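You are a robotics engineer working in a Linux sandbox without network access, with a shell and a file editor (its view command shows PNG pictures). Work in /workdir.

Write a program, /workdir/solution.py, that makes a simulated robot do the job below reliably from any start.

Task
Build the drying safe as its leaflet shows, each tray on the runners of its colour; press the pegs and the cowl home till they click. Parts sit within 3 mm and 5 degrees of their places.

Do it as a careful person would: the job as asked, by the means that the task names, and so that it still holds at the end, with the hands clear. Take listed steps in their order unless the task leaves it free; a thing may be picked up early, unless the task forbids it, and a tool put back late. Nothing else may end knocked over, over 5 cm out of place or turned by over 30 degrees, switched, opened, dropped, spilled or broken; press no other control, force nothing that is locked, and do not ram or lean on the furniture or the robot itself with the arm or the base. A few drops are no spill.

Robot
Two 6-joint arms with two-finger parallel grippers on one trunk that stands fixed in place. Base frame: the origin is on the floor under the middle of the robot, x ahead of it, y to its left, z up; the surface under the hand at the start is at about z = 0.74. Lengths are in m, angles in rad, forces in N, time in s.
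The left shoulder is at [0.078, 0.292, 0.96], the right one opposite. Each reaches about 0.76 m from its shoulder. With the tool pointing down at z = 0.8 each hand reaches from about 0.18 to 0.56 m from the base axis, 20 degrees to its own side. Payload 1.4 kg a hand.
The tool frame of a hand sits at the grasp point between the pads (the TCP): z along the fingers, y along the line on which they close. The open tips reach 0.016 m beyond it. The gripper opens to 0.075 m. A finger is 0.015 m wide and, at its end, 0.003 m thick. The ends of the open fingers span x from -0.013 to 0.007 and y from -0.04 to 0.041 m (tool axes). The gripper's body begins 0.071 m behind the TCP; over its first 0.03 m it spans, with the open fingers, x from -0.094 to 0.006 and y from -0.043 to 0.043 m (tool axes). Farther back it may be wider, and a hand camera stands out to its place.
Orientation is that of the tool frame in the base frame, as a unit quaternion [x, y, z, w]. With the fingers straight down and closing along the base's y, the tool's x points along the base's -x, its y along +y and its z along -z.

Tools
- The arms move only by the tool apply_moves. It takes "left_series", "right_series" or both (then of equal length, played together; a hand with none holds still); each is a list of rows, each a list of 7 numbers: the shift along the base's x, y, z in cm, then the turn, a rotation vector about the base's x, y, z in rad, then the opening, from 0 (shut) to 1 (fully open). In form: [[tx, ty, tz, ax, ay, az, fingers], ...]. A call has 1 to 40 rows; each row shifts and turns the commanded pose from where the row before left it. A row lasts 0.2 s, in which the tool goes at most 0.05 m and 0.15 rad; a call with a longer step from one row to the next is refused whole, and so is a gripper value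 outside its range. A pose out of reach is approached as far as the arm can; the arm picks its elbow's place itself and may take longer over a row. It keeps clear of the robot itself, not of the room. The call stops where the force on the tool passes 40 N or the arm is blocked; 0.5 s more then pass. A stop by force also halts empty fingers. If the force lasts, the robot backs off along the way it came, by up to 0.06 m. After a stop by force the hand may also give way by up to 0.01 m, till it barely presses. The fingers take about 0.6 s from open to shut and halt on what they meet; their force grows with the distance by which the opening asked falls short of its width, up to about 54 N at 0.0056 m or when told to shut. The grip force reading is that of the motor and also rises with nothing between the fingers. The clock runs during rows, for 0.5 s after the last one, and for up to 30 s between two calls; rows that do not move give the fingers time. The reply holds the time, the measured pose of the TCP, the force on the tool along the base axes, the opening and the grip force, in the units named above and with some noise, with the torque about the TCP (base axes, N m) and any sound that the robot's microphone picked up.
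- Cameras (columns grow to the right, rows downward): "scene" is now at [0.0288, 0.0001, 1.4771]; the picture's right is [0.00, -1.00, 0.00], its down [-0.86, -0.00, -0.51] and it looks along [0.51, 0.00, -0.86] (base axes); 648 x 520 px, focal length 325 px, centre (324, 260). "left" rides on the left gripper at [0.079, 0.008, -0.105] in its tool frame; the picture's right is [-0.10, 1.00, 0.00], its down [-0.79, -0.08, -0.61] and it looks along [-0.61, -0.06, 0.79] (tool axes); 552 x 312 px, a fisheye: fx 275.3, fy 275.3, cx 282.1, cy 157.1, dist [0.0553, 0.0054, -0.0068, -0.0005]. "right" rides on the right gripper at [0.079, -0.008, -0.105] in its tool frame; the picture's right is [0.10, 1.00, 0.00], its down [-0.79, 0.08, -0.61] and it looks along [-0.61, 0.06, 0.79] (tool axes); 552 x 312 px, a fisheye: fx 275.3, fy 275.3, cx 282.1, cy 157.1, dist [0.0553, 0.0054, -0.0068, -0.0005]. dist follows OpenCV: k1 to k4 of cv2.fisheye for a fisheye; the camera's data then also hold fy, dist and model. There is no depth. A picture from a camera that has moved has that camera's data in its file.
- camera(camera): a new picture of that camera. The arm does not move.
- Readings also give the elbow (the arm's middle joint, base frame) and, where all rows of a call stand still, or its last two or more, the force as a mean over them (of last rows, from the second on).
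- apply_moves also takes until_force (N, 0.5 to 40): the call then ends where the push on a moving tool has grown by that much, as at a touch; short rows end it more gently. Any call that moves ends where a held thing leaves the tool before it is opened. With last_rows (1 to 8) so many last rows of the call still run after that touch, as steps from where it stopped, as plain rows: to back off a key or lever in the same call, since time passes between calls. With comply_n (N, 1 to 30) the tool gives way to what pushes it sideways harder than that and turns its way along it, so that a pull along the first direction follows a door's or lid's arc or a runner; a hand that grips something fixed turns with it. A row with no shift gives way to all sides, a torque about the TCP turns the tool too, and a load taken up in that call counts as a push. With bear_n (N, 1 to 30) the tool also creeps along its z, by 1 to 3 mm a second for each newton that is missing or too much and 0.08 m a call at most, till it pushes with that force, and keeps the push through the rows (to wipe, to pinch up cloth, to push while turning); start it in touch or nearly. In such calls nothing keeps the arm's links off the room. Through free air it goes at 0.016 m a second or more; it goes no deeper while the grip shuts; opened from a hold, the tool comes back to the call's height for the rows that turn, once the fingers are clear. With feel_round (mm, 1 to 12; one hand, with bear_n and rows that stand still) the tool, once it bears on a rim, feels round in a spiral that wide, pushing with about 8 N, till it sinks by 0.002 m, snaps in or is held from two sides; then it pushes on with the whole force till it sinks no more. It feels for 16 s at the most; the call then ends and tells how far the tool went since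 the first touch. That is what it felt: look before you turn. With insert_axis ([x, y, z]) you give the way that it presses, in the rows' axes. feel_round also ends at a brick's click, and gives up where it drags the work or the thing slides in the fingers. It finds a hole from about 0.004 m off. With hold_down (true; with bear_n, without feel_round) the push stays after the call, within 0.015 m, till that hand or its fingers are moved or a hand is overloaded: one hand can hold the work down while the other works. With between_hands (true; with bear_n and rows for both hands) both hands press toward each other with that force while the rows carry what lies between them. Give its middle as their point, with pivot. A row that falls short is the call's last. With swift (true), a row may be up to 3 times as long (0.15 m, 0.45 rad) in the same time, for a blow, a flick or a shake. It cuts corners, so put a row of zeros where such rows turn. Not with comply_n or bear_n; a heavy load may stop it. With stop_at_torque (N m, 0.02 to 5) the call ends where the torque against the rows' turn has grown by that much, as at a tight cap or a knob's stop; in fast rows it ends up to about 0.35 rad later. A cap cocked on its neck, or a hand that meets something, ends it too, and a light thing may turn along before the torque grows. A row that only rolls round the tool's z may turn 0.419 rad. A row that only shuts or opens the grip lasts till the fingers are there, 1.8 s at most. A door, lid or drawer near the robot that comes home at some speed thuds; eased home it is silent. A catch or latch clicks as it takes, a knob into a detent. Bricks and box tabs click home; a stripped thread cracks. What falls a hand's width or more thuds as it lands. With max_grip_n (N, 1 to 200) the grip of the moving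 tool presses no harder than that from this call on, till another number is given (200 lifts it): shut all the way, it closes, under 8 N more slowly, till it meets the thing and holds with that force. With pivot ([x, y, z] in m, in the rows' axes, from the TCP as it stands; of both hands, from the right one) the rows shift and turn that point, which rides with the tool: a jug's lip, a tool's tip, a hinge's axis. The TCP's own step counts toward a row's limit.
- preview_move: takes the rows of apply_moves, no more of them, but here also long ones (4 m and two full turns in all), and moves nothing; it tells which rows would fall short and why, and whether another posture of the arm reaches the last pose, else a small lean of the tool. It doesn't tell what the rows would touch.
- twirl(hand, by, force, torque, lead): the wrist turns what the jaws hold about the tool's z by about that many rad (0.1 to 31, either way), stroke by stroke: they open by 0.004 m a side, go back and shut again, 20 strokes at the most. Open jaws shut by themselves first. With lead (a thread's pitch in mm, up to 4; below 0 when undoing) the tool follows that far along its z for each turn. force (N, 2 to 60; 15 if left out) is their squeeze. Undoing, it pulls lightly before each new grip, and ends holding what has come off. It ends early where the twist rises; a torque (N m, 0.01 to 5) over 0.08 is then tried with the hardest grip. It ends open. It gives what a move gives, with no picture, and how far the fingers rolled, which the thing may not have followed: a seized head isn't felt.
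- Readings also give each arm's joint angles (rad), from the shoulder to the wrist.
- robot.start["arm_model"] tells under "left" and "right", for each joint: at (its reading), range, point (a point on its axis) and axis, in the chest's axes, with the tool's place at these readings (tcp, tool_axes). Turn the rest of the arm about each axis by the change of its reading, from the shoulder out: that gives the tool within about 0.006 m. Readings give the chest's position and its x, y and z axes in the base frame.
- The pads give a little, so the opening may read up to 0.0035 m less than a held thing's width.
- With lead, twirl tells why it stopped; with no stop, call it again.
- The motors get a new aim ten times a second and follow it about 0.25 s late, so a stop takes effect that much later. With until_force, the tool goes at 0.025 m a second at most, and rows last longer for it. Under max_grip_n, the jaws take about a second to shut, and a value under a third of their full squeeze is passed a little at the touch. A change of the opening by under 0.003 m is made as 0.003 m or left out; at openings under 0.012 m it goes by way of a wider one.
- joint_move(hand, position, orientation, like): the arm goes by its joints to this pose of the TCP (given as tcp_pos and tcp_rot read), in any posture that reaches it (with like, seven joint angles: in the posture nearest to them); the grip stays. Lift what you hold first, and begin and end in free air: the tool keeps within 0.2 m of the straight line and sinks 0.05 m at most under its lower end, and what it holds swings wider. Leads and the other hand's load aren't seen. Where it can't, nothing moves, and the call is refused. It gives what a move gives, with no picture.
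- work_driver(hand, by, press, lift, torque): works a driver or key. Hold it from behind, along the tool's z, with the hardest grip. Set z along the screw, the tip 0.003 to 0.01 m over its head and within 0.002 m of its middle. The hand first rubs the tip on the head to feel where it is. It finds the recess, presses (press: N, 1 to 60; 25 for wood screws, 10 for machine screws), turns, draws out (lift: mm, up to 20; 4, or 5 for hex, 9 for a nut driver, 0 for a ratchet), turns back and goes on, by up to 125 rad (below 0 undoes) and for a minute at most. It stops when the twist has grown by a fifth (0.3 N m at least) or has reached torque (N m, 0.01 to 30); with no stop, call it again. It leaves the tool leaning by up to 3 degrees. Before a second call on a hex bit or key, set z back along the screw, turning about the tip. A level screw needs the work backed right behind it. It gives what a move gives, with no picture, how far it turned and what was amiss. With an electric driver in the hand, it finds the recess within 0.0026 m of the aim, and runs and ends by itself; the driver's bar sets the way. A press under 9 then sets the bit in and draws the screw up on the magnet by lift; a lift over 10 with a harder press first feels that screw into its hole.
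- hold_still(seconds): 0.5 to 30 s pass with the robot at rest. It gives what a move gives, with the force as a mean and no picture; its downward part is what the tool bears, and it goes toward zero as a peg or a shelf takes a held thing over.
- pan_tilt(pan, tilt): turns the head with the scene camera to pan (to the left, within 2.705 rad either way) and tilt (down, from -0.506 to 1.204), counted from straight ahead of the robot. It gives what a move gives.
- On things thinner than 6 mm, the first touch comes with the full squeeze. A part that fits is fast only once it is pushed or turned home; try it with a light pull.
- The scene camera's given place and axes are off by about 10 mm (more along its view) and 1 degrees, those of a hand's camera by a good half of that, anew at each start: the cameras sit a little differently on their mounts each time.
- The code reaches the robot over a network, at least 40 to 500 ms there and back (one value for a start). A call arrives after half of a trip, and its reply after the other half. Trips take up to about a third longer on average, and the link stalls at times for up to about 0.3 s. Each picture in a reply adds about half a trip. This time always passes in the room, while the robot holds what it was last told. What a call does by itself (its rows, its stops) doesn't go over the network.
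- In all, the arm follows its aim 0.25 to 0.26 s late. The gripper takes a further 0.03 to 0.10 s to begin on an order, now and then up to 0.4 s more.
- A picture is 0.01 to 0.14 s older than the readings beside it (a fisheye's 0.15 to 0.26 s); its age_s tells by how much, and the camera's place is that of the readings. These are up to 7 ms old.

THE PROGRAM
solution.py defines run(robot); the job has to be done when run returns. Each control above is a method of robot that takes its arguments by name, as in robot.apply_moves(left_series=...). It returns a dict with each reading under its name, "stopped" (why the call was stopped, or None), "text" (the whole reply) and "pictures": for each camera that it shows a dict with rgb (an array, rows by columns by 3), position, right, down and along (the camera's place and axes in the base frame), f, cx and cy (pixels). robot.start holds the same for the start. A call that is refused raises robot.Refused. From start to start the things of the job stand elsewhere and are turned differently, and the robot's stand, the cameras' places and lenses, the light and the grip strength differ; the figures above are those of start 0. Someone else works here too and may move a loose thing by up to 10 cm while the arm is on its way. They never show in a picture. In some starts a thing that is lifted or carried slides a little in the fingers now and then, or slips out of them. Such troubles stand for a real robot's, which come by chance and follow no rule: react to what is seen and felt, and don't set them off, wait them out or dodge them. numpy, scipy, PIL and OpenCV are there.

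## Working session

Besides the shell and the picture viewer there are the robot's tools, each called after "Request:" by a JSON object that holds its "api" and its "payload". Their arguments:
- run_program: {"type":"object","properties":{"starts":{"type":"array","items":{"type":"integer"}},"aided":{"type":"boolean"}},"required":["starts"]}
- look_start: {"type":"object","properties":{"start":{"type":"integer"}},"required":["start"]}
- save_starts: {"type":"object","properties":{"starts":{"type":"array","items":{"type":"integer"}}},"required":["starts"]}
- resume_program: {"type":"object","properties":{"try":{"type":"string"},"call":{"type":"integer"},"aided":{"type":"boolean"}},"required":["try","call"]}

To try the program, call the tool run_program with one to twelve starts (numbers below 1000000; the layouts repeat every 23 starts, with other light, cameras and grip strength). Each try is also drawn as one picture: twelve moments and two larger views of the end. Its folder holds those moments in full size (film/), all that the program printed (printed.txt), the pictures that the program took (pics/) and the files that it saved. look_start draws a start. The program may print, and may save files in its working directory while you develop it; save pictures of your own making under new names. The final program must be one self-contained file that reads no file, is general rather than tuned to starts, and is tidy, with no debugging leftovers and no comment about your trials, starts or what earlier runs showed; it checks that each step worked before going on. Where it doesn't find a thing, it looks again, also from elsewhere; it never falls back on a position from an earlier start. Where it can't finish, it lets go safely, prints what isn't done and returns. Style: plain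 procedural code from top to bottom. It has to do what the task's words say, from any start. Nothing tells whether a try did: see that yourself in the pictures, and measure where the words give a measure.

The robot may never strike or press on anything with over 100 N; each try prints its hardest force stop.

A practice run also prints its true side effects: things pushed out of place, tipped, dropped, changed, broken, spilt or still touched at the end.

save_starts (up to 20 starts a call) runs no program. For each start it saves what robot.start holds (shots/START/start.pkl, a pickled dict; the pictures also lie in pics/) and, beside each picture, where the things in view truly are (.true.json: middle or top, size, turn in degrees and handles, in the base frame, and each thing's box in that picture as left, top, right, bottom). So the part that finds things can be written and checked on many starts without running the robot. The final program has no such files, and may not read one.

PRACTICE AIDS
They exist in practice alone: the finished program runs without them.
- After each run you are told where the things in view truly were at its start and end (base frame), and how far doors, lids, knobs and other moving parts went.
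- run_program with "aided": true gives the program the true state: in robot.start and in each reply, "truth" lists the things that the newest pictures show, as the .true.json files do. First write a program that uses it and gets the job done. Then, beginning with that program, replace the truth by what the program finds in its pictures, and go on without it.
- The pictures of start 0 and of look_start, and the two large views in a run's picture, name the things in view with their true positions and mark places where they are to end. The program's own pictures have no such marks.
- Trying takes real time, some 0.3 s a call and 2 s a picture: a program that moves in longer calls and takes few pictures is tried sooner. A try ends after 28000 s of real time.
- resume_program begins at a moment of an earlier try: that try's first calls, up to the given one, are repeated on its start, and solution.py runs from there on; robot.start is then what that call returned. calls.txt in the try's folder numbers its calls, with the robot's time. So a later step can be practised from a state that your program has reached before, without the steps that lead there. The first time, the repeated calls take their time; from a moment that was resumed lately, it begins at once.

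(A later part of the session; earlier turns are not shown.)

```bash
cd /workdir; ls; ls runs | tail -5; wc -l src/*.py solution.py
```

```text
dev
out
pics
runs
shots
solution.py
src
start0
022_start14
022_start15
022_start18
022_start8
022_start9
   117 src/a_geometry.py
   211 src/c_edges.py
   117 src/d_parts.py
   106 src/e_belief.py
   346 src/f_arm.py
   264 src/g_seeing.py
   479 src/h_job.py
  1716 solution.py
  3356 total
```

```bash
cd /workdir; cat src/h_job.py
```

```text
# ---------------------------------------------------------------- picking parts up and setting them down
#
# A part's errand names its site (what it is to be fitted to), its seat there, and where it was taken from.

# For each kind of part: the TCP's places on it (mm), the hand's yaws and pitches (degrees), all in order of preference,
# the width that the fingers meet and the width to which they open (mm).
GRIPS = {
    "tray": {"points": [(-8, 0, 25), (8, 0, 25), (-25, 0, 25), (22, 0, 25)], "yaws": [0], "pitches": [32, 40, 25, 48, 56, 15],
             "width": 12, "open": 28},
    "screen": {"points": [(-8, 0, 96), (0, 0, 96), (-20, 0, 96)], "yaws": [0], "pitches": [35, 43, 51, 60, 70, 75, 79, 83],
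               "width": 6, "open": 22},
    "roof": {"points": [(-7, 0, 27.5)], "yaws": [15, 30, 0, 45, -15], "pitches": [30, 38, 22, 46, 12], "width": 36, "open": 62},
    "peg": {"points": [(-9, 0, 38.5)], "yaws": [0, 20, -20, 40, -40], "pitches": [42, 48, 35, 55], "width": 16, "open": 34},
    "cowl": {"points": [(-6, 0, 25)], "yaws": [0, 20, -20, 40, -40], "pitches": [42, 48, 35, 52, 60], "width": 42, "open": 64},
}
SYMMETRY = {"tray": 180, "screen": 180, "roof": 90, "peg": 0, "cowl": 0}


def other(hand):
    return "left" if hand == "right" else "right"


def site_of(world, name):
    return world["errands"][name]["site"]


def on_site(world, name):
    return relative(world, name, site_of(world, name))[0]


def tool_for(world, name, local):
    """Where the tool has to be for the part in it to have this pose on its site."""
    return pose_of(world, site_of(world, name)) @ local @ inv(world["values"][name])


def observe(world, name, cameras):
    """Measures a part and its site in the same pictures. Tells whether the part showed."""
    seen = False
    for camera in cameras:
        view = snap(world, camera)
        if site_of(world, name):
            see(world, view, site_of(world, name), least=0.35)
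        seen |= see(world, view, name, least=0.35)
    return seen


def plan_grip(world, hand, name, places):
    """The tool's pose in a part's axes with which a hand can take the part and bring it to these places, and the turn
    that a round part then has there. None if there is no such pose."""
    kind = kind_of(name)
    grips, T = GRIPS[kind], pose_of(world, name)
    if holder_of(world, name) == "frame" or kind == "roof":
        wish = yaw_of(places[0])
    else:
        wish = bearing(world, hand, T[:3, 3]) * DEG
    rebase(world, name, chain(linked(world, name), fixed(world, inv(T) @ facing(T, wish, SYMMETRY[kind]))))
    options = sorted((i + j + 1.5 * k, pitch, yaw, point) for i, pitch in enumerate(grips["pitches"])
                     for j, yaw in enumerate(grips["yaws"]) for k, point in enumerate(grips["points"]))
    least, plan = np.inf, None
    for cost, pitch, yaw, point in options:
        if cost >= least:
            break
        grip = flat(0, 0, 0, yaw * DEG) @ tool_pose(np.array(point) * MM, 0, pitch)
        spin = flat(0, 0, 0, 0 if SYMMETRY[kind] else (0.6 * bearing(world, hand, places[0][:3, 3]) - yaw) * DEG - yaw_of(places[0]))
        take = pose_of(world, name) @ grip
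        cost += 12 * max(strain(world, hand, T) for T in [take, raised(take, 0.05), *(place @ spin @ grip for place in places)])
        if cost < least:
            room = clearance(world, hand, take, grips["open"] * MM, [name, holder_of(world, name)])
            cost += max(0, 6 - room / MM)
            if cost < least and room > -2 * MM:
                least, plan = cost, (grip, spin)
    return plan


def holds(world, hand, name):
    width = GRIPS[kind_of(name)]["width"] * MM
    return max(width - 7 * MM, width / 2) < world["arms"][hand]["opening"] < width + 2.5 * MM


def is_placed(world, name):
    """Whether a part has been let go in the safe."""
    return holder_of(world, name) in ("frame", "roof")


def sight(world, hand, name):
    """Measures a part that waits to be picked up, together with its holder."""
    if is_placed(world, name):
        return observe(world, name, [hand])
    return see_again(world, snap(world, hand), holder_of(world, name) or name)


def take(world, hand, name, grip):
    """Closes in on a part, looking before every step, and grips it. Tells whether the hand then has it."""
    park(world, other(hand))
    set_grip(world, hand, GRIPS[kind_of(name)]["open"] * MM)
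    target = pose_of(world, name) @ grip
    if not travel(world, hand, raised(target, 0.045)):
        return False
    for height, allowed in ((0.022, 0.02), (0, 0.004), (None, 0.003)):
        if not sight(world, hand, name):
            break
        planned, target = target, pose_of(world, name) @ grip
        off = gap(planned, target)
        if norm(off[:3]) + 0.04 * norm(off[3:]) > allowed:
            break
        if not arrive(world, hand, raised(target, height or 0), 2.5 * MM if height else 1.3 * MM):
            break
        if height is None and grasp(world, hand, name):
            return True
    rise(world, hand, 0.036)
    return False


def grasp(world, hand, name):
    """Shuts the fingers on a part and lifts it, unless it is in the safe."""
    kind, placed = kind_of(name), is_placed(world, name)
    set_grip(world, hand, 0)
    if not holds(world, hand, name):
        set_grip(world, hand, GRIPS[kind]["open"] * MM)
        return False
    held = inv(pose_of(world, hand)) @ pose_of(world, name)
    held = shifted(held, (0, -carry(held, (0, 0, GRIPS[kind]["points"][0][2] * MM))[1], 0))
    to_part = adjoint(inv(held))
    if not placed:
        world["errands"][name]["origin"] = holder_of(world, name), world["values"][name]
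    put(world, name, hand, held, to_part @ spread([1.2, 0.5, 1.2], [1, 1.5, 1]) @ to_part.T)
    loosen(world, hand + " wander", WANDER)
    if not placed:
        rise(world, hand, 0.036, 0.008, free=False)
    if holds(world, hand, name):
        see(world, snap(world, hand), name, least=0.3)
    return True


def let_go(world, hand, name, seat):
    """Opens the fingers a little and takes them up and away from a part that now rests on its site."""
    set_grip(world, hand, (GRIPS[kind_of(name)]["width"] + 7) * MM)
    put(world, name, site_of(world, name), seat, spread([4, 1, 2] if kind_of(name) == "tray" else [1, 1, 4], 0.8))
    rise(world, hand, 0.036)


def set_down(world, hand, name, holder, place):
    """Lowers a held part till it touches down in its holder or on the bench, and lets go."""
    errand = world["errands"][name]
    site, errand["site"] = errand["site"], holder
    if travel(world, hand, tool_for(world, name, raised(place, 0.036))):
        align(world, hand, name, raised(place, 0.03), [hand])
    else:
        errand["site"], T = None, pose_of(world, name)
        place = flat(*T[:2, 3], BENCH, yaw_of(T))
    line(world, hand, [tool_for(world, name, raised(place, -0.002))], 0.005, free=False, until_force=8)
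    let_go(world, hand, name, place)
    errand["site"] = site


def move_aside(world, hand, name):
    """Moves a part from a place where no grip suits its fitting to a free one within easy reach."""
    T, points = pose_of(world, name), shape_of(world, name)["points"][::3]
    places = [flat(x, HANDS[hand] * y, BENCH) for x in np.arange(0.39, 0.54, 0.02) for y in np.arange(0.05, 0.38, 0.02)]
    for place in sorted(places, key=lambda place: norm(place[:2, 3] - T[:2, 3])):
        if distance_to_things(world, carry(place, points), [name, *HANDS]) > 0.015:
            plan = plan_grip(world, hand, name, [place])
            if plan and take(world, hand, name, plan[0]) and holds(world, hand, name):
                set_down(world, hand, name, None, place @ plan[1])
            return


def pick(world, name, entry):
    """Picks a part up in a grip with which it can be brought by way of its entry to its seat."""
    errand = world["errands"][name]
    for _ in range(5):
        if not is_placed(world, name) and not find(world, holder_of(world, name) or name):
            return False
        site, near = pose_of(world, errand["site"]), hand_for(world, name)
        seat = errand["seat"]
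        for hand in (near, other(near)):
            plan = plan_grip(world, hand, name, [site @ seat, site @ raised(seat, 0.02), site @ seat @ entry])
            if plan:
                if take(world, hand, name, plan[0]):
                    errand["seat"] = seat @ plan[1]
                break
        else:
            if holder_of(world, name) is None:
                move_aside(world, near, name)
        if holder_of(world, name) in HANDS:
            return True
    return False


def lose(world, hand, name):
    """Notes where a part that has slipped out will have fallen: back into its holder, into the safe or onto the bench."""
    errand, T = world["errands"][name], pose_of(world, name)
    set_grip(world, hand, GRIPS[kind_of(name)]["open"] * MM)
    put(world, name, None, flat(*T[:2, 3], BENCH, yaw_of(T)), SPOTTED)
    for holder, place in (errand["origin"], (errand["site"], errand["seat"])):
        off = (inv(pose_of(world, holder) @ place) @ T)[:2, 3]
        if holder and (np.abs(off) < (0.05 if kind_of(name) == "tray" else 0.005, 0.005)).all():
            put(world, name, holder, place @ flat(*off * (kind_of(name) == "tray"), 0), spread([2, 1, 2], 1))
    rise(world, hand, 0.036)


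# ---------------------------------------------------------------- fitting parts

# For each kind of part: points on it (mm), each with how near to its aim it has to be along the part's x, y and z.
GAUGES = {
    "tray": [((58, 54, 0), (3, 0.6, 1.5)), ((58, -54, 0), (3, 0.6, 1.5)), ((-58, 0, 0), (3, 1.2, 3))],
    "screen": [((59, 0, 0), (0.7, 0.35, 2.5)), ((-59, 0, 0), (0.7, 0.35, 2.5)), ((0, 0, 99), (1.5, 1.5, 3))],
    "roof": [((-67, 67, 0), (0.8, 0.8, 2.5)), ((67, -67, 0), (0.8, 0.8, 2.5)), ((67, 67, 0), (1.2, 1.2, 2.5))],
    "peg": [((0, 0, 0), (0.6, 0.6, 2)), ((0, 0, 36), (1.2, 1.2, 2))],
    "cowl": [((0, 0, 0), (0.4, 0.4, 2)), ((0, 0, 30), (0.9, 0.9, 2))],
}
# For each kind of part that goes in from above: how deep (m), and from how far to its side the other hand looks on (degrees).
DEPTHS = {"screen": (POST_TOP - BASE_TOP) * MM, "roof": 0.0105, "peg": PEG_SHAFT * MM, "cowl": 0.0102}
WATCH_ANGLES = {"tray": 30, "screen": 45, "roof": 65, "peg": 68, "cowl": 65}
HOVER = 0.018
# A tray's pose in the axes of its seat as it enters the runners, nose down a little.
TRAY_ENTRY = pose((-79 * MM, 0, 3.5 * MM), turn((0, 2.5 * DEG, 0))) @ flat(-58 * MM, 0, 0)
# Shifts of the aim (mm) for the tries at lowering a part in.
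DITHER = [(0, 0), (0, 0), (0.4, 0.4), (-0.4, -0.4), (0.4, -0.4), (-0.4, 0.4)]
# Forces (N) of the tries at pressing a part home, and how far the arm's aim goes in a row for each.
PRESSES = [(12, 0.03), (16, 0.03), (20, 0.03), (24, 0.035), (27, 0.035), (33, 0.09), (38, 0.12), (44, 0.14), (50, 0.14)]


def misfit(world, name, local):
    """How far a part is from a pose on its site, as a multiple of what is allowed."""
    off = inv(local) @ on_site(world, name)
    return max((np.abs(carry(off, np.array(point) * MM) - np.array(point) * MM) / MM / allowed).max()
               for point, allowed in GAUGES[kind_of(name)])


def align(world, hand, name, local, cameras):
    """Brings a held part to a pose on its site by looking and correcting in turn."""
    for _ in range(4):
        for _ in range(3):
            if misfit(world, name, local) < 0.9 or not holds(world, hand, name):
                break
            line(world, hand, [tool_for(world, name, local)], 0.008)
        if not holds(world, hand, name):
            return False
        seen = observe(world, name, cameras)
        if seen and misfit(world, name, local) < 1.2:
            return True
    return seen and misfit(world, name, local) < 4


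def advance(world, hand, name, local, stride):
    """Moves a held part straight to a pose on its site. Returns by how much it stayed behind."""
    if not holds(world, hand, name):
        return np.inf
    way = unit(local[:3, 3] - on_site(world, name)[:3, 3])
    line(world, hand, [tool_for(world, name, local)], stride, free=False)
    return (local[:3, 3] - on_site(world, name)[:3, 3]) @ way if holds(world, hand, name) else np.inf


def slide_in(world, hand, name, attempt):
    """Slides a held tray from the front onto its runners."""
    seat = world["errands"][name]["seat"]
    entry = seat @ TRAY_ENTRY
    before = shifted(entry, (-0.02, 0, 0.004))
    if not draw_out(world, hand, name) or not travel(world, hand, tool_for(world, name, raised(before, 0.02))):
        return False
    if not observe(world, name, [hand]) or not line(world, hand, [tool_for(world, name, before)]):
        return False
    if not observe(world, name, [hand]) or not align(world, hand, name, entry, [hand]):
        return False
    for x, stride in ((0.012, 0.004), (0.035, 0.006)):
        if advance(world, hand, name, shifted(entry, (x, 0, 0)), stride) > stride:
            return False
    for x in (-0.06, -0.015, -0.004):
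        observe(world, name, [hand])
        if advance(world, hand, name, shifted(seat, (x, 0, 1.5 * MM)), 0.008) > 0.008:
            return False
    observe(world, name, [hand])
    return advance(world, hand, name, seat, 0.004) < 0.004


def draw_out(world, hand, name):
    """Draws a held tray that is partly in the frame back out of it."""
    seat, now = world["errands"][name]["seat"], on_site(world, name)
    if abs(now[1, 3]) > 0.02 or now[0, 3] < (seat @ TRAY_ENTRY)[0, 3] - 0.012:
        return True
    way = [raised(now, 1.5 * MM), shifted(seat @ TRAY_ENTRY, (-0.02, 0, 0))]
    return line(world, hand, [tool_for(world, name, local) for local in way], 0.008, free=False)


def look_on(world, hand, name, local, attempt):
    """Has a free hand's camera look at a part near a pose on its site, from another side at each attempt."""
    set_grip(world, hand, FULL_OPENING)
    point = (pose_of(world, site_of(world, name)) @ local)[:3, 3]
    for aside in np.roll((0, -30, 25), -attempt):
        if watch(world, hand, point, -HANDS[hand] * (WATCH_ANGLES[kind_of(name)] + aside), 0.25, 22) and observe(world, name, [hand]):
            return True
    return False


def lower_in(world, hand, name, attempt):
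    """Lowers a held part gently past the rim above its seat while the other hand's camera looks on; where it lands on
    the rim, it is lifted and lined up anew."""
    rim, cameras = raised(world["errands"][name]["seat"], DEPTHS[kind_of(name)]), [other(hand), hand]
    park(world, other(hand))
    if not travel(world, hand, tool_for(world, name, raised(rim, HOVER))) or not holds(world, hand, name):
        return False
    if not look_on(world, other(hand), name, rim, attempt):
        return False
    observe(world, name, [hand])
    for x, y in DITHER:
        aim = rim @ flat(x * MM, y * MM, 0)
        if align(world, hand, name, raised(aim, 0.004), cameras):
            if advance(world, hand, name, raised(aim, -0.006), 0.002) > 0.002:
                advance(world, hand, name, raised(aim, -0.009), 0.002)
            if observe(world, name, cameras) and (inv(rim) @ on_site(world, name))[2, 3] < -0.0035:
                return holds(world, hand, name)
        if not holds(world, hand, name):
            break
    return False


def drop_in(world, hand, name, attempt):
    """Lowers a held screen into its grooves or the roof over its dowels."""
    seat = world["errands"][name]["seat"]
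    if not lower_in(world, hand, name, attempt):
        return False
    line(world, other(hand), [pose_of(world, other(hand)) @ pose((0, 0, -0.06))], 0.03)
    if kind_of(name) == "roof":
        return advance(world, hand, name, raised(seat, -0.002), 0.002) < 0.006
    # With the hand nearly level the fingers would meet a dowel, so the screen slides the last bit by itself.
    last = 0.022 if pose_of(world, hand)[2, 2] > -np.cos(55 * DEG) else 0.003
    return all(advance(world, hand, name, raised(seat, height), 0.008) < 0.008 for height in (0.05, last))


def press_in(world, hand, name, attempt):
    """Sets a held peg or the cowl in and presses it straight down, harder each time, till it clicks."""
    clicks = world["clicks"]
    if not lower_in(world, hand, name, attempt):
        return False
    park(world, other(hand))
    advance(world, hand, name, world["errands"][name]["seat"], 0.004)
    for force, stride in PRESSES:
        if world["clicks"] > clicks or not holds(world, hand, name):
            break
        push(world, hand, carry(pose_of(world, name), (0, 0, 0.02)), force, stride)
    world["errands"][name]["fast"] = world["clicks"] > clicks
    return True


def is_seated(world, hand, name):
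    """Looks whether a part rests on its seat; before it says no, it looks again from elsewhere."""
    errand, kind = world["errands"][name], kind_of(name)
    for attempt in range(3):
        if attempt == 0:
            seen = observe(world, name, [other(hand)] if kind in ("screen", "roof") else [hand])
        else:
            park(world, hand)
            seen = look_on(world, other(hand), name, raised(errand["seat"], 0.07 if kind == "screen" else 0.02), attempt)
        link = relative(world, name, errand["site"])
        off = np.abs(gap(errand["seat"], link[0])) * [1, 1, 1, 1, 1, SYMMETRY[kind] > 0]
        if seen and norm(off[:3]) < 2.6 * MM and norm(off[3:]) < 3 * DEG and np.diag(doubt(world, link))[:3].max() < (2 * MM) ** 2:
            return errand["fast"]
    return False


def install(world, name, site, seat, insert):
    """Picks a part up, fits it and checks it; begins anew where it slips out, will not go in or sits amiss."""
    kind = kind_of(name)
    errand = world["errands"][name] = {"site": site, "seat": seat, "fast": insert is not press_in}
    entry = TRAY_ENTRY if kind == "tray" else flat(0, 0, DEPTHS[kind] + HOVER)
    for attempt in range(6):
        if holder_of(world, name) not in HANDS and not pick(world, name, entry):
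            return False
        hand = holder_of(world, name)
        if holds(world, hand, name) and insert(world, hand, name, attempt):
            let_go(world, hand, name, errand["seat"])
        elif not holds(world, hand, name):
            lose(world, hand, name)
        if is_placed(world, name) and is_seated(world, hand, name):
            return True
    return False


# ---------------------------------------------------------------- the job

def set_up(robot):
    world = {"robot": robot, "slots": {}, "values": {}, "cov": np.zeros((0, 0)), "arms": {}, "things": {}, "errands": {},
             "clicks": 0, "done": []}
    for hand in HANDS:
        set_up_arm(world, robot.start, hand)
    believe(world, "scene", pose(), spread([8, 8, 15], 0.8))
    take_reply(world, robot.pan_tilt(pan=0.0, tilt=0.98))
    return world


def survey(world):
    """Finds the frame, notes where the parts lie, and calibrates both arms and their cameras on the frame."""
    for view in overviews(world):
        places = spot(world, view, "frame")
        if places and places[0][0] > 0.55:
            break
    else:
        return False
    put(world, "frame", None, places[0][1], SPOTTED)
    see(world, view, "frame", least=0.3)
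    for name in ("roof", "flower tray", "leaf tray", "root tray", "stand", "block", "cowl"):
        for score, T in spot(world, view, name)[:1]:
            if score > 0.5:
                enter(world, name, T)
    for hand in HANDS:
        point, good = carry(pose_of(world, "frame"), (0, 0, 0.05)), 0
        calibrate_mount(world, hand)
        for yaw, distance, slope in ((25, 0.33, 40), (0, 0.27, 25), (55, 0.27, 30), (15, 0.28, 45), (40, 0.36, 25)):
            if good < 3 and watch(world, hand, point, -HANDS[hand] * yaw, distance, slope):
                calibrate_mount(world, hand)
                good += see(world, snap(world, hand), "frame")
        park(world, hand)
        if good == 0:
            return False
    return True


def fit_tray(world, name):
    return install(world, name, "frame", flat(0, 0, RUNNERS[name] * MM), slide_in)


def fit_screen(world, side):
    if "stand" not in world["things"] and not find(world, "stand"):
        return False
    x, y, yaw = {"left": (0, 1, 0), "right": (0, -1, 0), "back": (1, 0, 90), "front": (-1, 0, 90)}[side]
    row = sorted(children(world, "stand"), key=lambda screen: -pose_of(world, screen)[1, 3])
    # The back screen needs the hand nearly level, so its neighbours in the stand are taken first.
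    name = row[1 if side == "right" else 0]
    return install(world, name, "frame", flat(x * GROOVE * MM, y * GROOVE * MM, BASE_TOP * MM, yaw * DEG), drop_in)


def fit_roof(world):
    return install(world, "roof", "frame", flat(0, 0, POST_TOP * MM), drop_in)


def fit_peg(world, side):
    if "block" not in world["things"] and not find(world, "block"):
        return False
    name = min(children(world, "block"), key=lambda peg: pose_of(world, peg)[0, 3])
    return install(world, name, "roof", flat(side * CORNER * MM, side * CORNER * MM, (ROOF_TOP - PEG_SHAFT) * MM), press_in)


def fit_cowl(world):
    return install(world, "cowl", "roof", flat(0, 0, COLLAR_TOP * MM), press_in)


STEPS = [("survey", survey), *[(name, functools.partial(fit_tray, name=name)) for name in RUNNERS],
         *[(side + " screen", functools.partial(fit_screen, side=side)) for side in ("left", "right", "back", "front")],
         ("roof", fit_roof), ("back peg", functools.partial(fit_peg, side=1)), ("front peg", functools.partial(fit_peg, side=-1)),
         ("cowl", fit_cowl)]


def clear_hands(world):
    """Puts back what a hand still holds and takes both hands out of the way."""
    for hand in HANDS:
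        for name in children(world, hand):
            park(world, other(hand))
            if kind_of(name) == "tray":
                draw_out(world, hand, name)
            set_down(world, hand, name, *world["errands"][name]["origin"])
    for hand in [*HANDS, *HANDS]:
        park(world, hand)


def build(world):
    for title, step in STEPS[len(world["done"]):]:
        if not step(world):
            break
        world["done"].append(title)
    clear_hands(world)
    left = [title for title, _ in STEPS[len(world["done"]):]]
    print("Not done: " + ", ".join(left) if left else "The drying safe is built.")


def run(robot):
    build(set_up(robot))
```

```bash
cd /workdir; cat src/f_arm.py
```

```text
# ---------------------------------------------------------------- the arms' geometry

JOINTS = [0, 1, 3, 4, 5, 6]
LINK_WEIGHTS = np.array([0, 14, 10, 5, 4, 7])
WANDER = spread(0.8, 0.2)
HALF_PLAY = np.array([2.5, 6, 6, 5, 2.5, 3]) * 1e-3
STIFFNESS = np.array([80, 80, 80, 10, 10, 10])
LEVERS = np.array([0.6, 0.6, 0.45, 0.27, 0.2, 0.12])
LEAST_BEND = 0.42
RISE, CEILING = 0.012, 1.07


def set_up_arm(world, start, hand):
    model = start["arm_model"][hand]
    chest = pose(start["chest position"], Rotation.from_matrix(np.array(start["chest axes"]).T).as_matrix())
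    low, high = np.array(model["range"])[JOINTS].T
    arm = {"at": np.array(model["at"])[JOINTS], "low": low, "high": high,
           "points": carry(chest, np.array(model["point"])[JOINTS]),
           "axes": unit(np.array(model["axis"])[JOINTS]) @ chest[:3, :3].T,
           "tool": chest @ pose(model["tcp"], Rotation.from_matrix(np.array(model["tool_axes"]).T).as_matrix()),
           "grip": 1.0, "adrift": False,
           "lag": np.r_[np.zeros(6), HALF_PLAY], "lag doubt": np.diag(np.r_[HALF_PLAY, 0.4 * HALF_PLAY] ** 2)}
    world["arms"][hand] = arm
    read_arm(arm, start, hand)
    arm["aim"] = arm["q"]
    believe(world, hand + " shoulder", pose(arm["points"][0]), spread(4, 0.5))
    believe(world, hand + " joints", np.zeros(12), np.diag(np.r_[[0.035] * 6, 0, 0.005, 0.005, 0.02, 0.02, 0.05] ** 2))
    believe(world, hand + " tool", pose(), spread(3, 0.4))
    believe(world, hand + " wander", pose(), WANDER)
    believe(world, hand + " mount", MOUNTS[hand], spread([4, 4, 7], 0.35))


def forward(arm, q):
    """The tool's pose at these joint angles, its step per joint angle, and the weight that each joint bears."""
    T, points, axes = np.eye(4), np.zeros((7, 3)), np.zeros((6, 3))
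    for j, (point, axis, angle) in enumerate(zip(arm["points"], arm["axes"], q - arm["at"])):
        points[j], axes[j], R = T[:3, :3] @ point + T[:3, 3], T[:3, :3] @ axis, turn(axis * angle)
        T = T @ pose(point - R @ point, R)
    T = T @ arm["tool"]
    points[6] = carry(T, (-0.03, 0, -0.09))
    jac = np.vstack([(np.cross(axes, T[:3, 3] - points[:6]) @ T[:3, :3]).T, (axes @ T[:3, :3]).T])
    moments = np.cumsum((LINK_WEIGHTS[:, None] * (points[:6] + points[1:]) / 2)[::-1], 0)[::-1]
    lever = moments - np.cumsum(LINK_WEIGHTS[::-1])[::-1, None] * points[:6]
    return T, jac, axes[:, 1] * lever[:, 0] - axes[:, 0] * lever[:, 1]


def read_arm(arm, reply, hand):
    """Takes over a reply's readings; the tool's place sharpens the rounded joint angles."""
    q = np.array(reply[hand + "_joint angles"])[JOINTS]
    T, jac, _ = forward(arm, q)
    off = gap(T, pose(reply[hand + "_tcp_pos"], Rotation.from_quat(reply[hand + "_tcp_rot"]).as_matrix()))
    weighted = jac.T @ inv(spread(0.1, 0.06))
    arm["q"] = q + np.linalg.solve(weighted @ jac + np.eye(6) / 5e-4 ** 2, weighted @ off)
    arm["opening"], arm["force"] = reply[hand + "_opening"], np.array(reply[hand + "_ft_force"])


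def true_joints(world, hand, q):
    """Joint angles as they truly are when they read q, and the weights that bend them."""
    errors, load = world["values"][hand + " joints"], forward(world["arms"][hand], q)[2]
    return q + errors[:6] + errors[6:] * load, load


def tool_link(world, hand, q=None):
    arm = world["arms"][hand]
    angles, load = true_joints(world, hand, arm["q"] if q is None else q)
    T, steps, _ = forward(arm, angles)
    T, jac = fixed(world, pose(-arm["points"][0]) @ T)
    jac[:, world["slots"][hand + " joints"]] = np.c_[steps, steps * load]
    return chain(linked(world, hand + " shoulder"), (T, jac), linked(world, hand + " tool"), linked(world, hand + " wander"))


def meets_trunk(arm, q, margin):
    """Whether the hand's camera, which stands out toward the robot, comes too near the plate that carries the arms."""
    x, _, z = carry(forward(arm, q)[0], (0.086, 0, -0.114))
    return x < 0.181 + margin and 0.77 < z < 0.885


def joints_for(world, hand, target, q=None, margin=0.03):
    """The joint readings near q at which the tool truly is at the target; None if that is out of reach."""
    arm, values = world["arms"][hand], world["values"]
    target = pose(arm["points"][0]) @ inv(values[hand + " shoulder"]) @ target @ inv(values[hand + " tool"] @ values[hand + " wander"])
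    low, high = arm["low"] + margin, arm["high"] - margin
    low[2] = LEAST_BEND + 2 * margin
    scale = np.r_[1, 1, 1, 0.2, 0.2, 0.2]
    q, last = np.array([0, 0.6, 1.2, 0.5, 1.57, 0]) if q is None else q, np.inf
    for attempt in range(40):
        T, jac, _ = forward(arm, true_joints(world, hand, q)[0])
        off, jac = gap(T, target) * scale, jac * scale[:, None]
        if norm(off) < 2e-5:
            return None if meets_trunk(arm, q, 0.15 * margin) else q
        if attempt > 8 and norm(off) > 0.97 * last:
            break
        step, last = np.linalg.solve(jac.T @ jac + 1e-5 * np.eye(6), jac.T @ off), norm(off)
        q = np.clip(q + step * min(1, 0.35 / np.abs(step).max()), low, high)
    return None


def strain(world, hand, target):
    """How awkward a pose is for an arm: 0 with the elbow and wrist well bent, infinite out of reach."""
    q = joints_for(world, hand, target, margin=0.05)
    if q is None:
        return np.inf
    arm = world["arms"][hand]
    to_limit = np.minimum(q - arm["low"], arm["high"] - q).min()
    return max(0, 0.95 - q[2]) + 2 * max(0, 0.25 - to_limit)


def tool_pose(position, yaw, pitch):
    """A tool pose with the fingers leaning by pitch from straight down toward the direction yaw, in degrees."""
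    return pose(position, turn((0, 0, yaw * DEG)) @ turn((0, np.pi - pitch * DEG, 0)))


def shifted(T, shift):
    return pose(shift) @ T


def raised(T, height):
    return shifted(T, (0, 0, height))


def straight_path(world, hand, q, target):
    """Joint angles along the straight line from where q puts the tool to the target; None if it leaves the reach."""
    start = tool_link(world, hand, q)[0]
    step, path = gap(start, target), [q]
    n = int(max(norm(step[:3]) / 0.012, norm(step[3:]) / 0.1)) + 1
    for k in range(1, n + 1):
        path.append(joints_for(world, hand, nudge(start, step * k / n), path[-1], margin=0.01))
        if path[-1] is None:
            return None


def clearance(world, hand, T, opening, ignore=()):
    """How far the hand and its load, with the tool at T, are from the bench, the things and the other hand."""
    points = [hand_shape(hand, round(opening / MM))["points"]]
    points += [carry(world["values"][name], shape_of(world, name)["points"][::5]) for name in children(world, hand)]
    points = carry(T, np.vstack(points))
    return min(points[:, 2].min() - BENCH, distance_to_things(world, points, [hand, *children(world, hand), *ignore]))


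def distance_to_things(world, points, ignore):
    """How far points are from the nearest hand or thing, up to 0.05 m; below 0 if one lies inside."""
    nearest = 0.05
    for part, place in surroundings(world, ignore):
        local = carry(inv(place), points)
        low, high = bounds(part)
        local = local[((local > low.min(0) - nearest) & (local < high.max(0) + nearest)).all(1)][:, None]
        if len(local):
            outside = np.maximum(low - local, local - high)
            nearest = min(nearest, (norm(np.maximum(outside, 0), axis=-1) + np.minimum(outside.max(-1), 0)).min())
    return nearest


def shape_of(world, name):
    if name in HANDS:
        return hand_shape(name, round(world["arms"][name]["opening"] / MM))
    return SHAPES[kind_of(name)]


def surroundings(world, ignore):
    """Shapes and poses of the hands and all known things but those to ignore."""
    return [(shape_of(world, name), pose_of(world, name)) for name in [*HANDS, *world["things"]] if name not in ignore]


# ---------------------------------------------------------------- moving

def take_reply(world, reply):
    for hand, arm in world["arms"].items():
        before = arm["q"]
        read_arm(arm, reply, hand)
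        moved = norm(arm["q"] - before)
        if moved > 0.002:
            kept = 0.97 * np.exp(-1.5 * moved)
            T, jac = linked(world, hand + " wander")
            rebase(world, hand + " wander", (nudge(pose(), kept * gap(pose(), T)), kept * jac))
            loosen(world, hand + " wander", (1 - kept ** 2) * WANDER)
            arm["lag doubt"][:6, :6] += np.diag((HALF_PLAY * min(1, 0.1 + 1.5 * moved)) ** 2)
    world["clicks"] += any(word in reply["text"] for word in ("snap", "click"))


def send(world, hand, aims, **options):
    """Commands one row for each set of joint angles. Tells whether all of them were played."""
    arm = world["arms"][hand]
    for first in range(0, len(aims), 40):
        chunk = aims[first:first + 40]
        poses = [forward(arm, q)[0] for q in [arm["aim"], *chunk]]
        rows = [[*(100 * (B[:3, 3] - A[:3, 3])), *turn_vector(B[:3, :3] @ A[:3, :3].T), arm["grip"]]
                for A, B in zip(poses[:-1], poses[1:])]
        try:
            reply = world["robot"].apply_moves(**{hand + "_series": np.round(rows, 6).tolist()}, **options)
        except world["robot"].Refused:
            return False
        take_reply(world, reply)
        if reply["stopped"] or "out of reach" in reply["text"]:
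            arm["aim"], arm["adrift"] = arm["q"], True
            return False
        arm["aim"] = chunk[-1]
    return True


def paced(arm, path, stride):
    """Joint angles row by row along a path, easing in and out, with the tool going at most stride a row."""
    poses = [forward(arm, q)[0] for q in path]
    steps = np.array([gap(A, B) for A, B in zip(poses[:-1], poses[1:])])
    rows = np.maximum(norm(steps[:, :3], axis=1) / stride, norm(steps[:, 3:], axis=1) / min(0.12, 6 * stride))
    rows = np.r_[0, np.cumsum(np.maximum(rows, np.abs(np.diff(path, axis=0)).max(1) / 0.2) + 1e-9)]
    n = int(np.ceil(1.25 * rows[-1])) + 1
    t = np.linspace(0, 1, n + 1)
    share = 0.6 * t + 0.4 * t * t * (3 - 2 * t)
    return np.array([np.interp(share * rows[-1], rows, joint) for joint in np.transpose(path)]).T


def follow(world, hand, paths, stride, free=True, **options):
    """Moves along paths of joint angles. Each joint is led by the lag that its weight and friction are known to cause;
    a move through free air improves that knowledge."""
    arm = world["arms"][hand]
    aims = []
    for path in paths:
        way, rows = np.zeros(6), paced(arm, path, stride)
        for last, q in zip(rows[:-1], rows[1:]):
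            way = np.clip(way + (q - last) / 7e-4, -1, 1)
            aims.append(np.clip(q + arm["lag"][:6] + way * arm["lag"][6:], arm["low"] + 0.002, arm["high"] - 0.002))
    lead_in = paced(arm, [arm["aim"], aims[0]], 0.035)[1:-1] if norm(aims[0] - arm["aim"]) > 0.06 else []
    done = send(world, hand, [*lead_in, *aims, aims[-1], aims[-1]], **options)
    slid = np.abs(way) == 1
    if done and free and arm["adrift"]:
        arm["aim"], arm["adrift"] = arm["q"] + arm["lag"][:6] + way * arm["lag"][6:], False
    elif done and free and slid.any() and norm(gap(forward(arm, arm["q"])[0], forward(arm, rows[-1])[0])[:3]) < 0.02:
        spreading = inv(forward(arm, arm["q"])[1])[slid]
        noise = spreading @ spread(0.4, 0.12) @ spreading.T + 1e-6 * np.eye(slid.sum())
        seen = np.c_[np.eye(6), np.diag(way)][slid]
        gain = arm["lag doubt"] @ seen.T @ inv(seen @ arm["lag doubt"] @ seen.T + noise)
        arm["lag"] = arm["lag"] + gain @ ((arm["aim"] - arm["q"])[slid] - seen @ arm["lag"])
        arm["lag doubt"] = arm["lag doubt"] - gain @ seen @ arm["lag doubt"]
    return done


def line(world, hand, targets, stride=0.015, **options):
    """Moves the tool in straight lines through the targets. Tells whether it was within reach and nothing stopped it."""
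    paths, q = [], world["arms"][hand]["q"]
    for target in targets:
        paths.append(straight_path(world, hand, q, target))
        if paths[-1] is None:
            return False
        q = paths[-1][-1]
    return follow(world, hand, paths, stride, **options)


def arrive(world, hand, target, tolerance, stride=0.015):
    """Goes straight to a target and corrects till the tool is within the tolerance of it."""
    for _ in range(4):
        if not line(world, hand, [target], stride):
            return False
        if norm(gap(pose_of(world, hand), target)[:3]) < tolerance:
            return True
    return norm(gap(pose_of(world, hand), target)[:3]) < 2 * tolerance


def room_at(world, hand, q):
    return clearance(world, hand, tool_link(world, hand, q)[0], world["arms"][hand]["opening"])


def way_up(world, hand, q, height):
    """Joint angles with which the tool rises from q toward a height, step by step: straight up while the arm reaches,
    else also drawing back along the fingers or toward the shoulder, where that brings it no nearer to anything."""
    T, path = tool_link(world, hand, q)[0], [q]
    back, inward = -unit(T[:3, 2] * (1, 1, 0)), unit((world["arms"][hand]["points"][0] - T[:3, 3]) * (1, 1, 0))
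    while T[2, 3] < height - RISE / 2:
        for aside in (0 * back, 0.6 * back, 1.2 * back, inward, 2.5 * inward):
            higher = shifted(T, RISE * (aside + (0, 0, 1)))
            q = joints_for(world, hand, higher, path[-1], margin=0.02)
            if q is not None and (not aside.any() or room_at(world, hand, q) > min(room_at(world, hand, path[-1]), 0.01) - MM):
                break
        else:
            break
        T = higher
        path.append(q)


def rise(world, hand, by, stride=0.015, **options):
    """Lifts the hand. Tells whether it got that high."""
    path = way_up(world, hand, world["arms"][hand]["q"], pose_of(world, hand)[2, 3] + by)
    return len(path) > 1 and follow(world, hand, [path], stride, **options) and len(path) > by / RISE


def room_across(world, hand, start, end, floor):
    """The least clearance on the direct way between two sets of joint angles; it gives up once below the floor."""
    length, share, room = np.abs(end - start) @ LEVERS + 1e-6, 0, np.inf
    while room > floor:
        q = start + min(share, 1) * (end - start)
        here = -1 if share and meets_trunk(world["arms"][hand], q, 0) else room_at(world, hand, q)
        room = min(room, here)
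        if share >= 1:
            break
        share += max(here, 0.004) / length
    return room


def travel(world, hand, target):
    """Takes the hand up, across and down to a target, no higher than it needs to keep clear of things."""
    goal = joints_for(world, hand, target)
    if goal is None:
        return False
    heights = pose_of(world, hand)[2, 3], target[2, 3]
    ups = [way_up(world, hand, q, CEILING) for q in (world["arms"][hand]["q"], goal)]
    best, paths = 0.001, None
    for height in np.arange(min(heights), max(CEILING, *heights) + RISE, 2 * RISE):
        up, down = (path[:1 + max(0, round((height - z) / RISE))] for path, z in zip(ups, heights))
        room = room_across(world, hand, up[-1], down[-1], best)
        if room > best:
            across = np.linspace(up[-1], down[-1], int(np.abs(down[-1] - up[-1]).max() / 0.06) + 2)
            best, paths = room + MM, [path for path in (up, across, down[::-1]) if len(path) > 1]
        if room > 0.018:
            break
    return paths is not None and follow(world, hand, paths, 0.03 if children(world, hand) else 0.042)


def push(world, hand, point, force, stride):
    """Bends the soft joints so that the tool, which is held up at this point, bears straight down on it with this force,
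    and eases them again in the same call."""
    arm, T = world["arms"][hand], pose_of(world, hand)
    local = T[:3, :3].T @ (0, 0, -force)
    jac = forward(arm, true_joints(world, hand, arm["q"])[0])[1]
    bend = jac.T @ np.r_[local, np.cross(carry(inv(T), point), local)] / STIFFNESS
    rest = arm["q"] + arm["lag"][:6]
    aim = np.clip(rest + bend + np.clip(bend / 0.01, -1, 1) * arm["lag"][6:], arm["low"] + 0.01, arm["high"] - 0.01)
    n = int(norm(gap(forward(arm, rest)[0], forward(arm, aim)[0]) / [1, 1, 1, 3, 3, 3]) / stride) + 2
    rows = [*np.linspace(arm["aim"], aim, n + 1)[1:], *[aim] * (3 if stride < 0.045 else 1), *np.linspace(aim, rest, n + 1)[1:], rest]
    return send(world, hand, rows, swift=stride > 0.045)


def set_grip(world, hand, opening):
    """Opens or shuts the fingers to a width in m."""
    arm = world["arms"][hand]
    if abs(arm["grip"] - opening / FULL_OPENING) > 1e-3:
        arm["grip"] = opening / FULL_OPENING
        send(world, hand, [arm["aim"]] * 3)


def park(world, hand):
    """Takes a hand to its own side, out of the scene camera's view of the bench."""
    place = tool_pose((0.31, 0.37 * HANDS[hand], 1.0), 0, 20)
    return norm(gap(pose_of(world, hand), place)[:3]) < 0.025 or travel(world, hand, place)
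```

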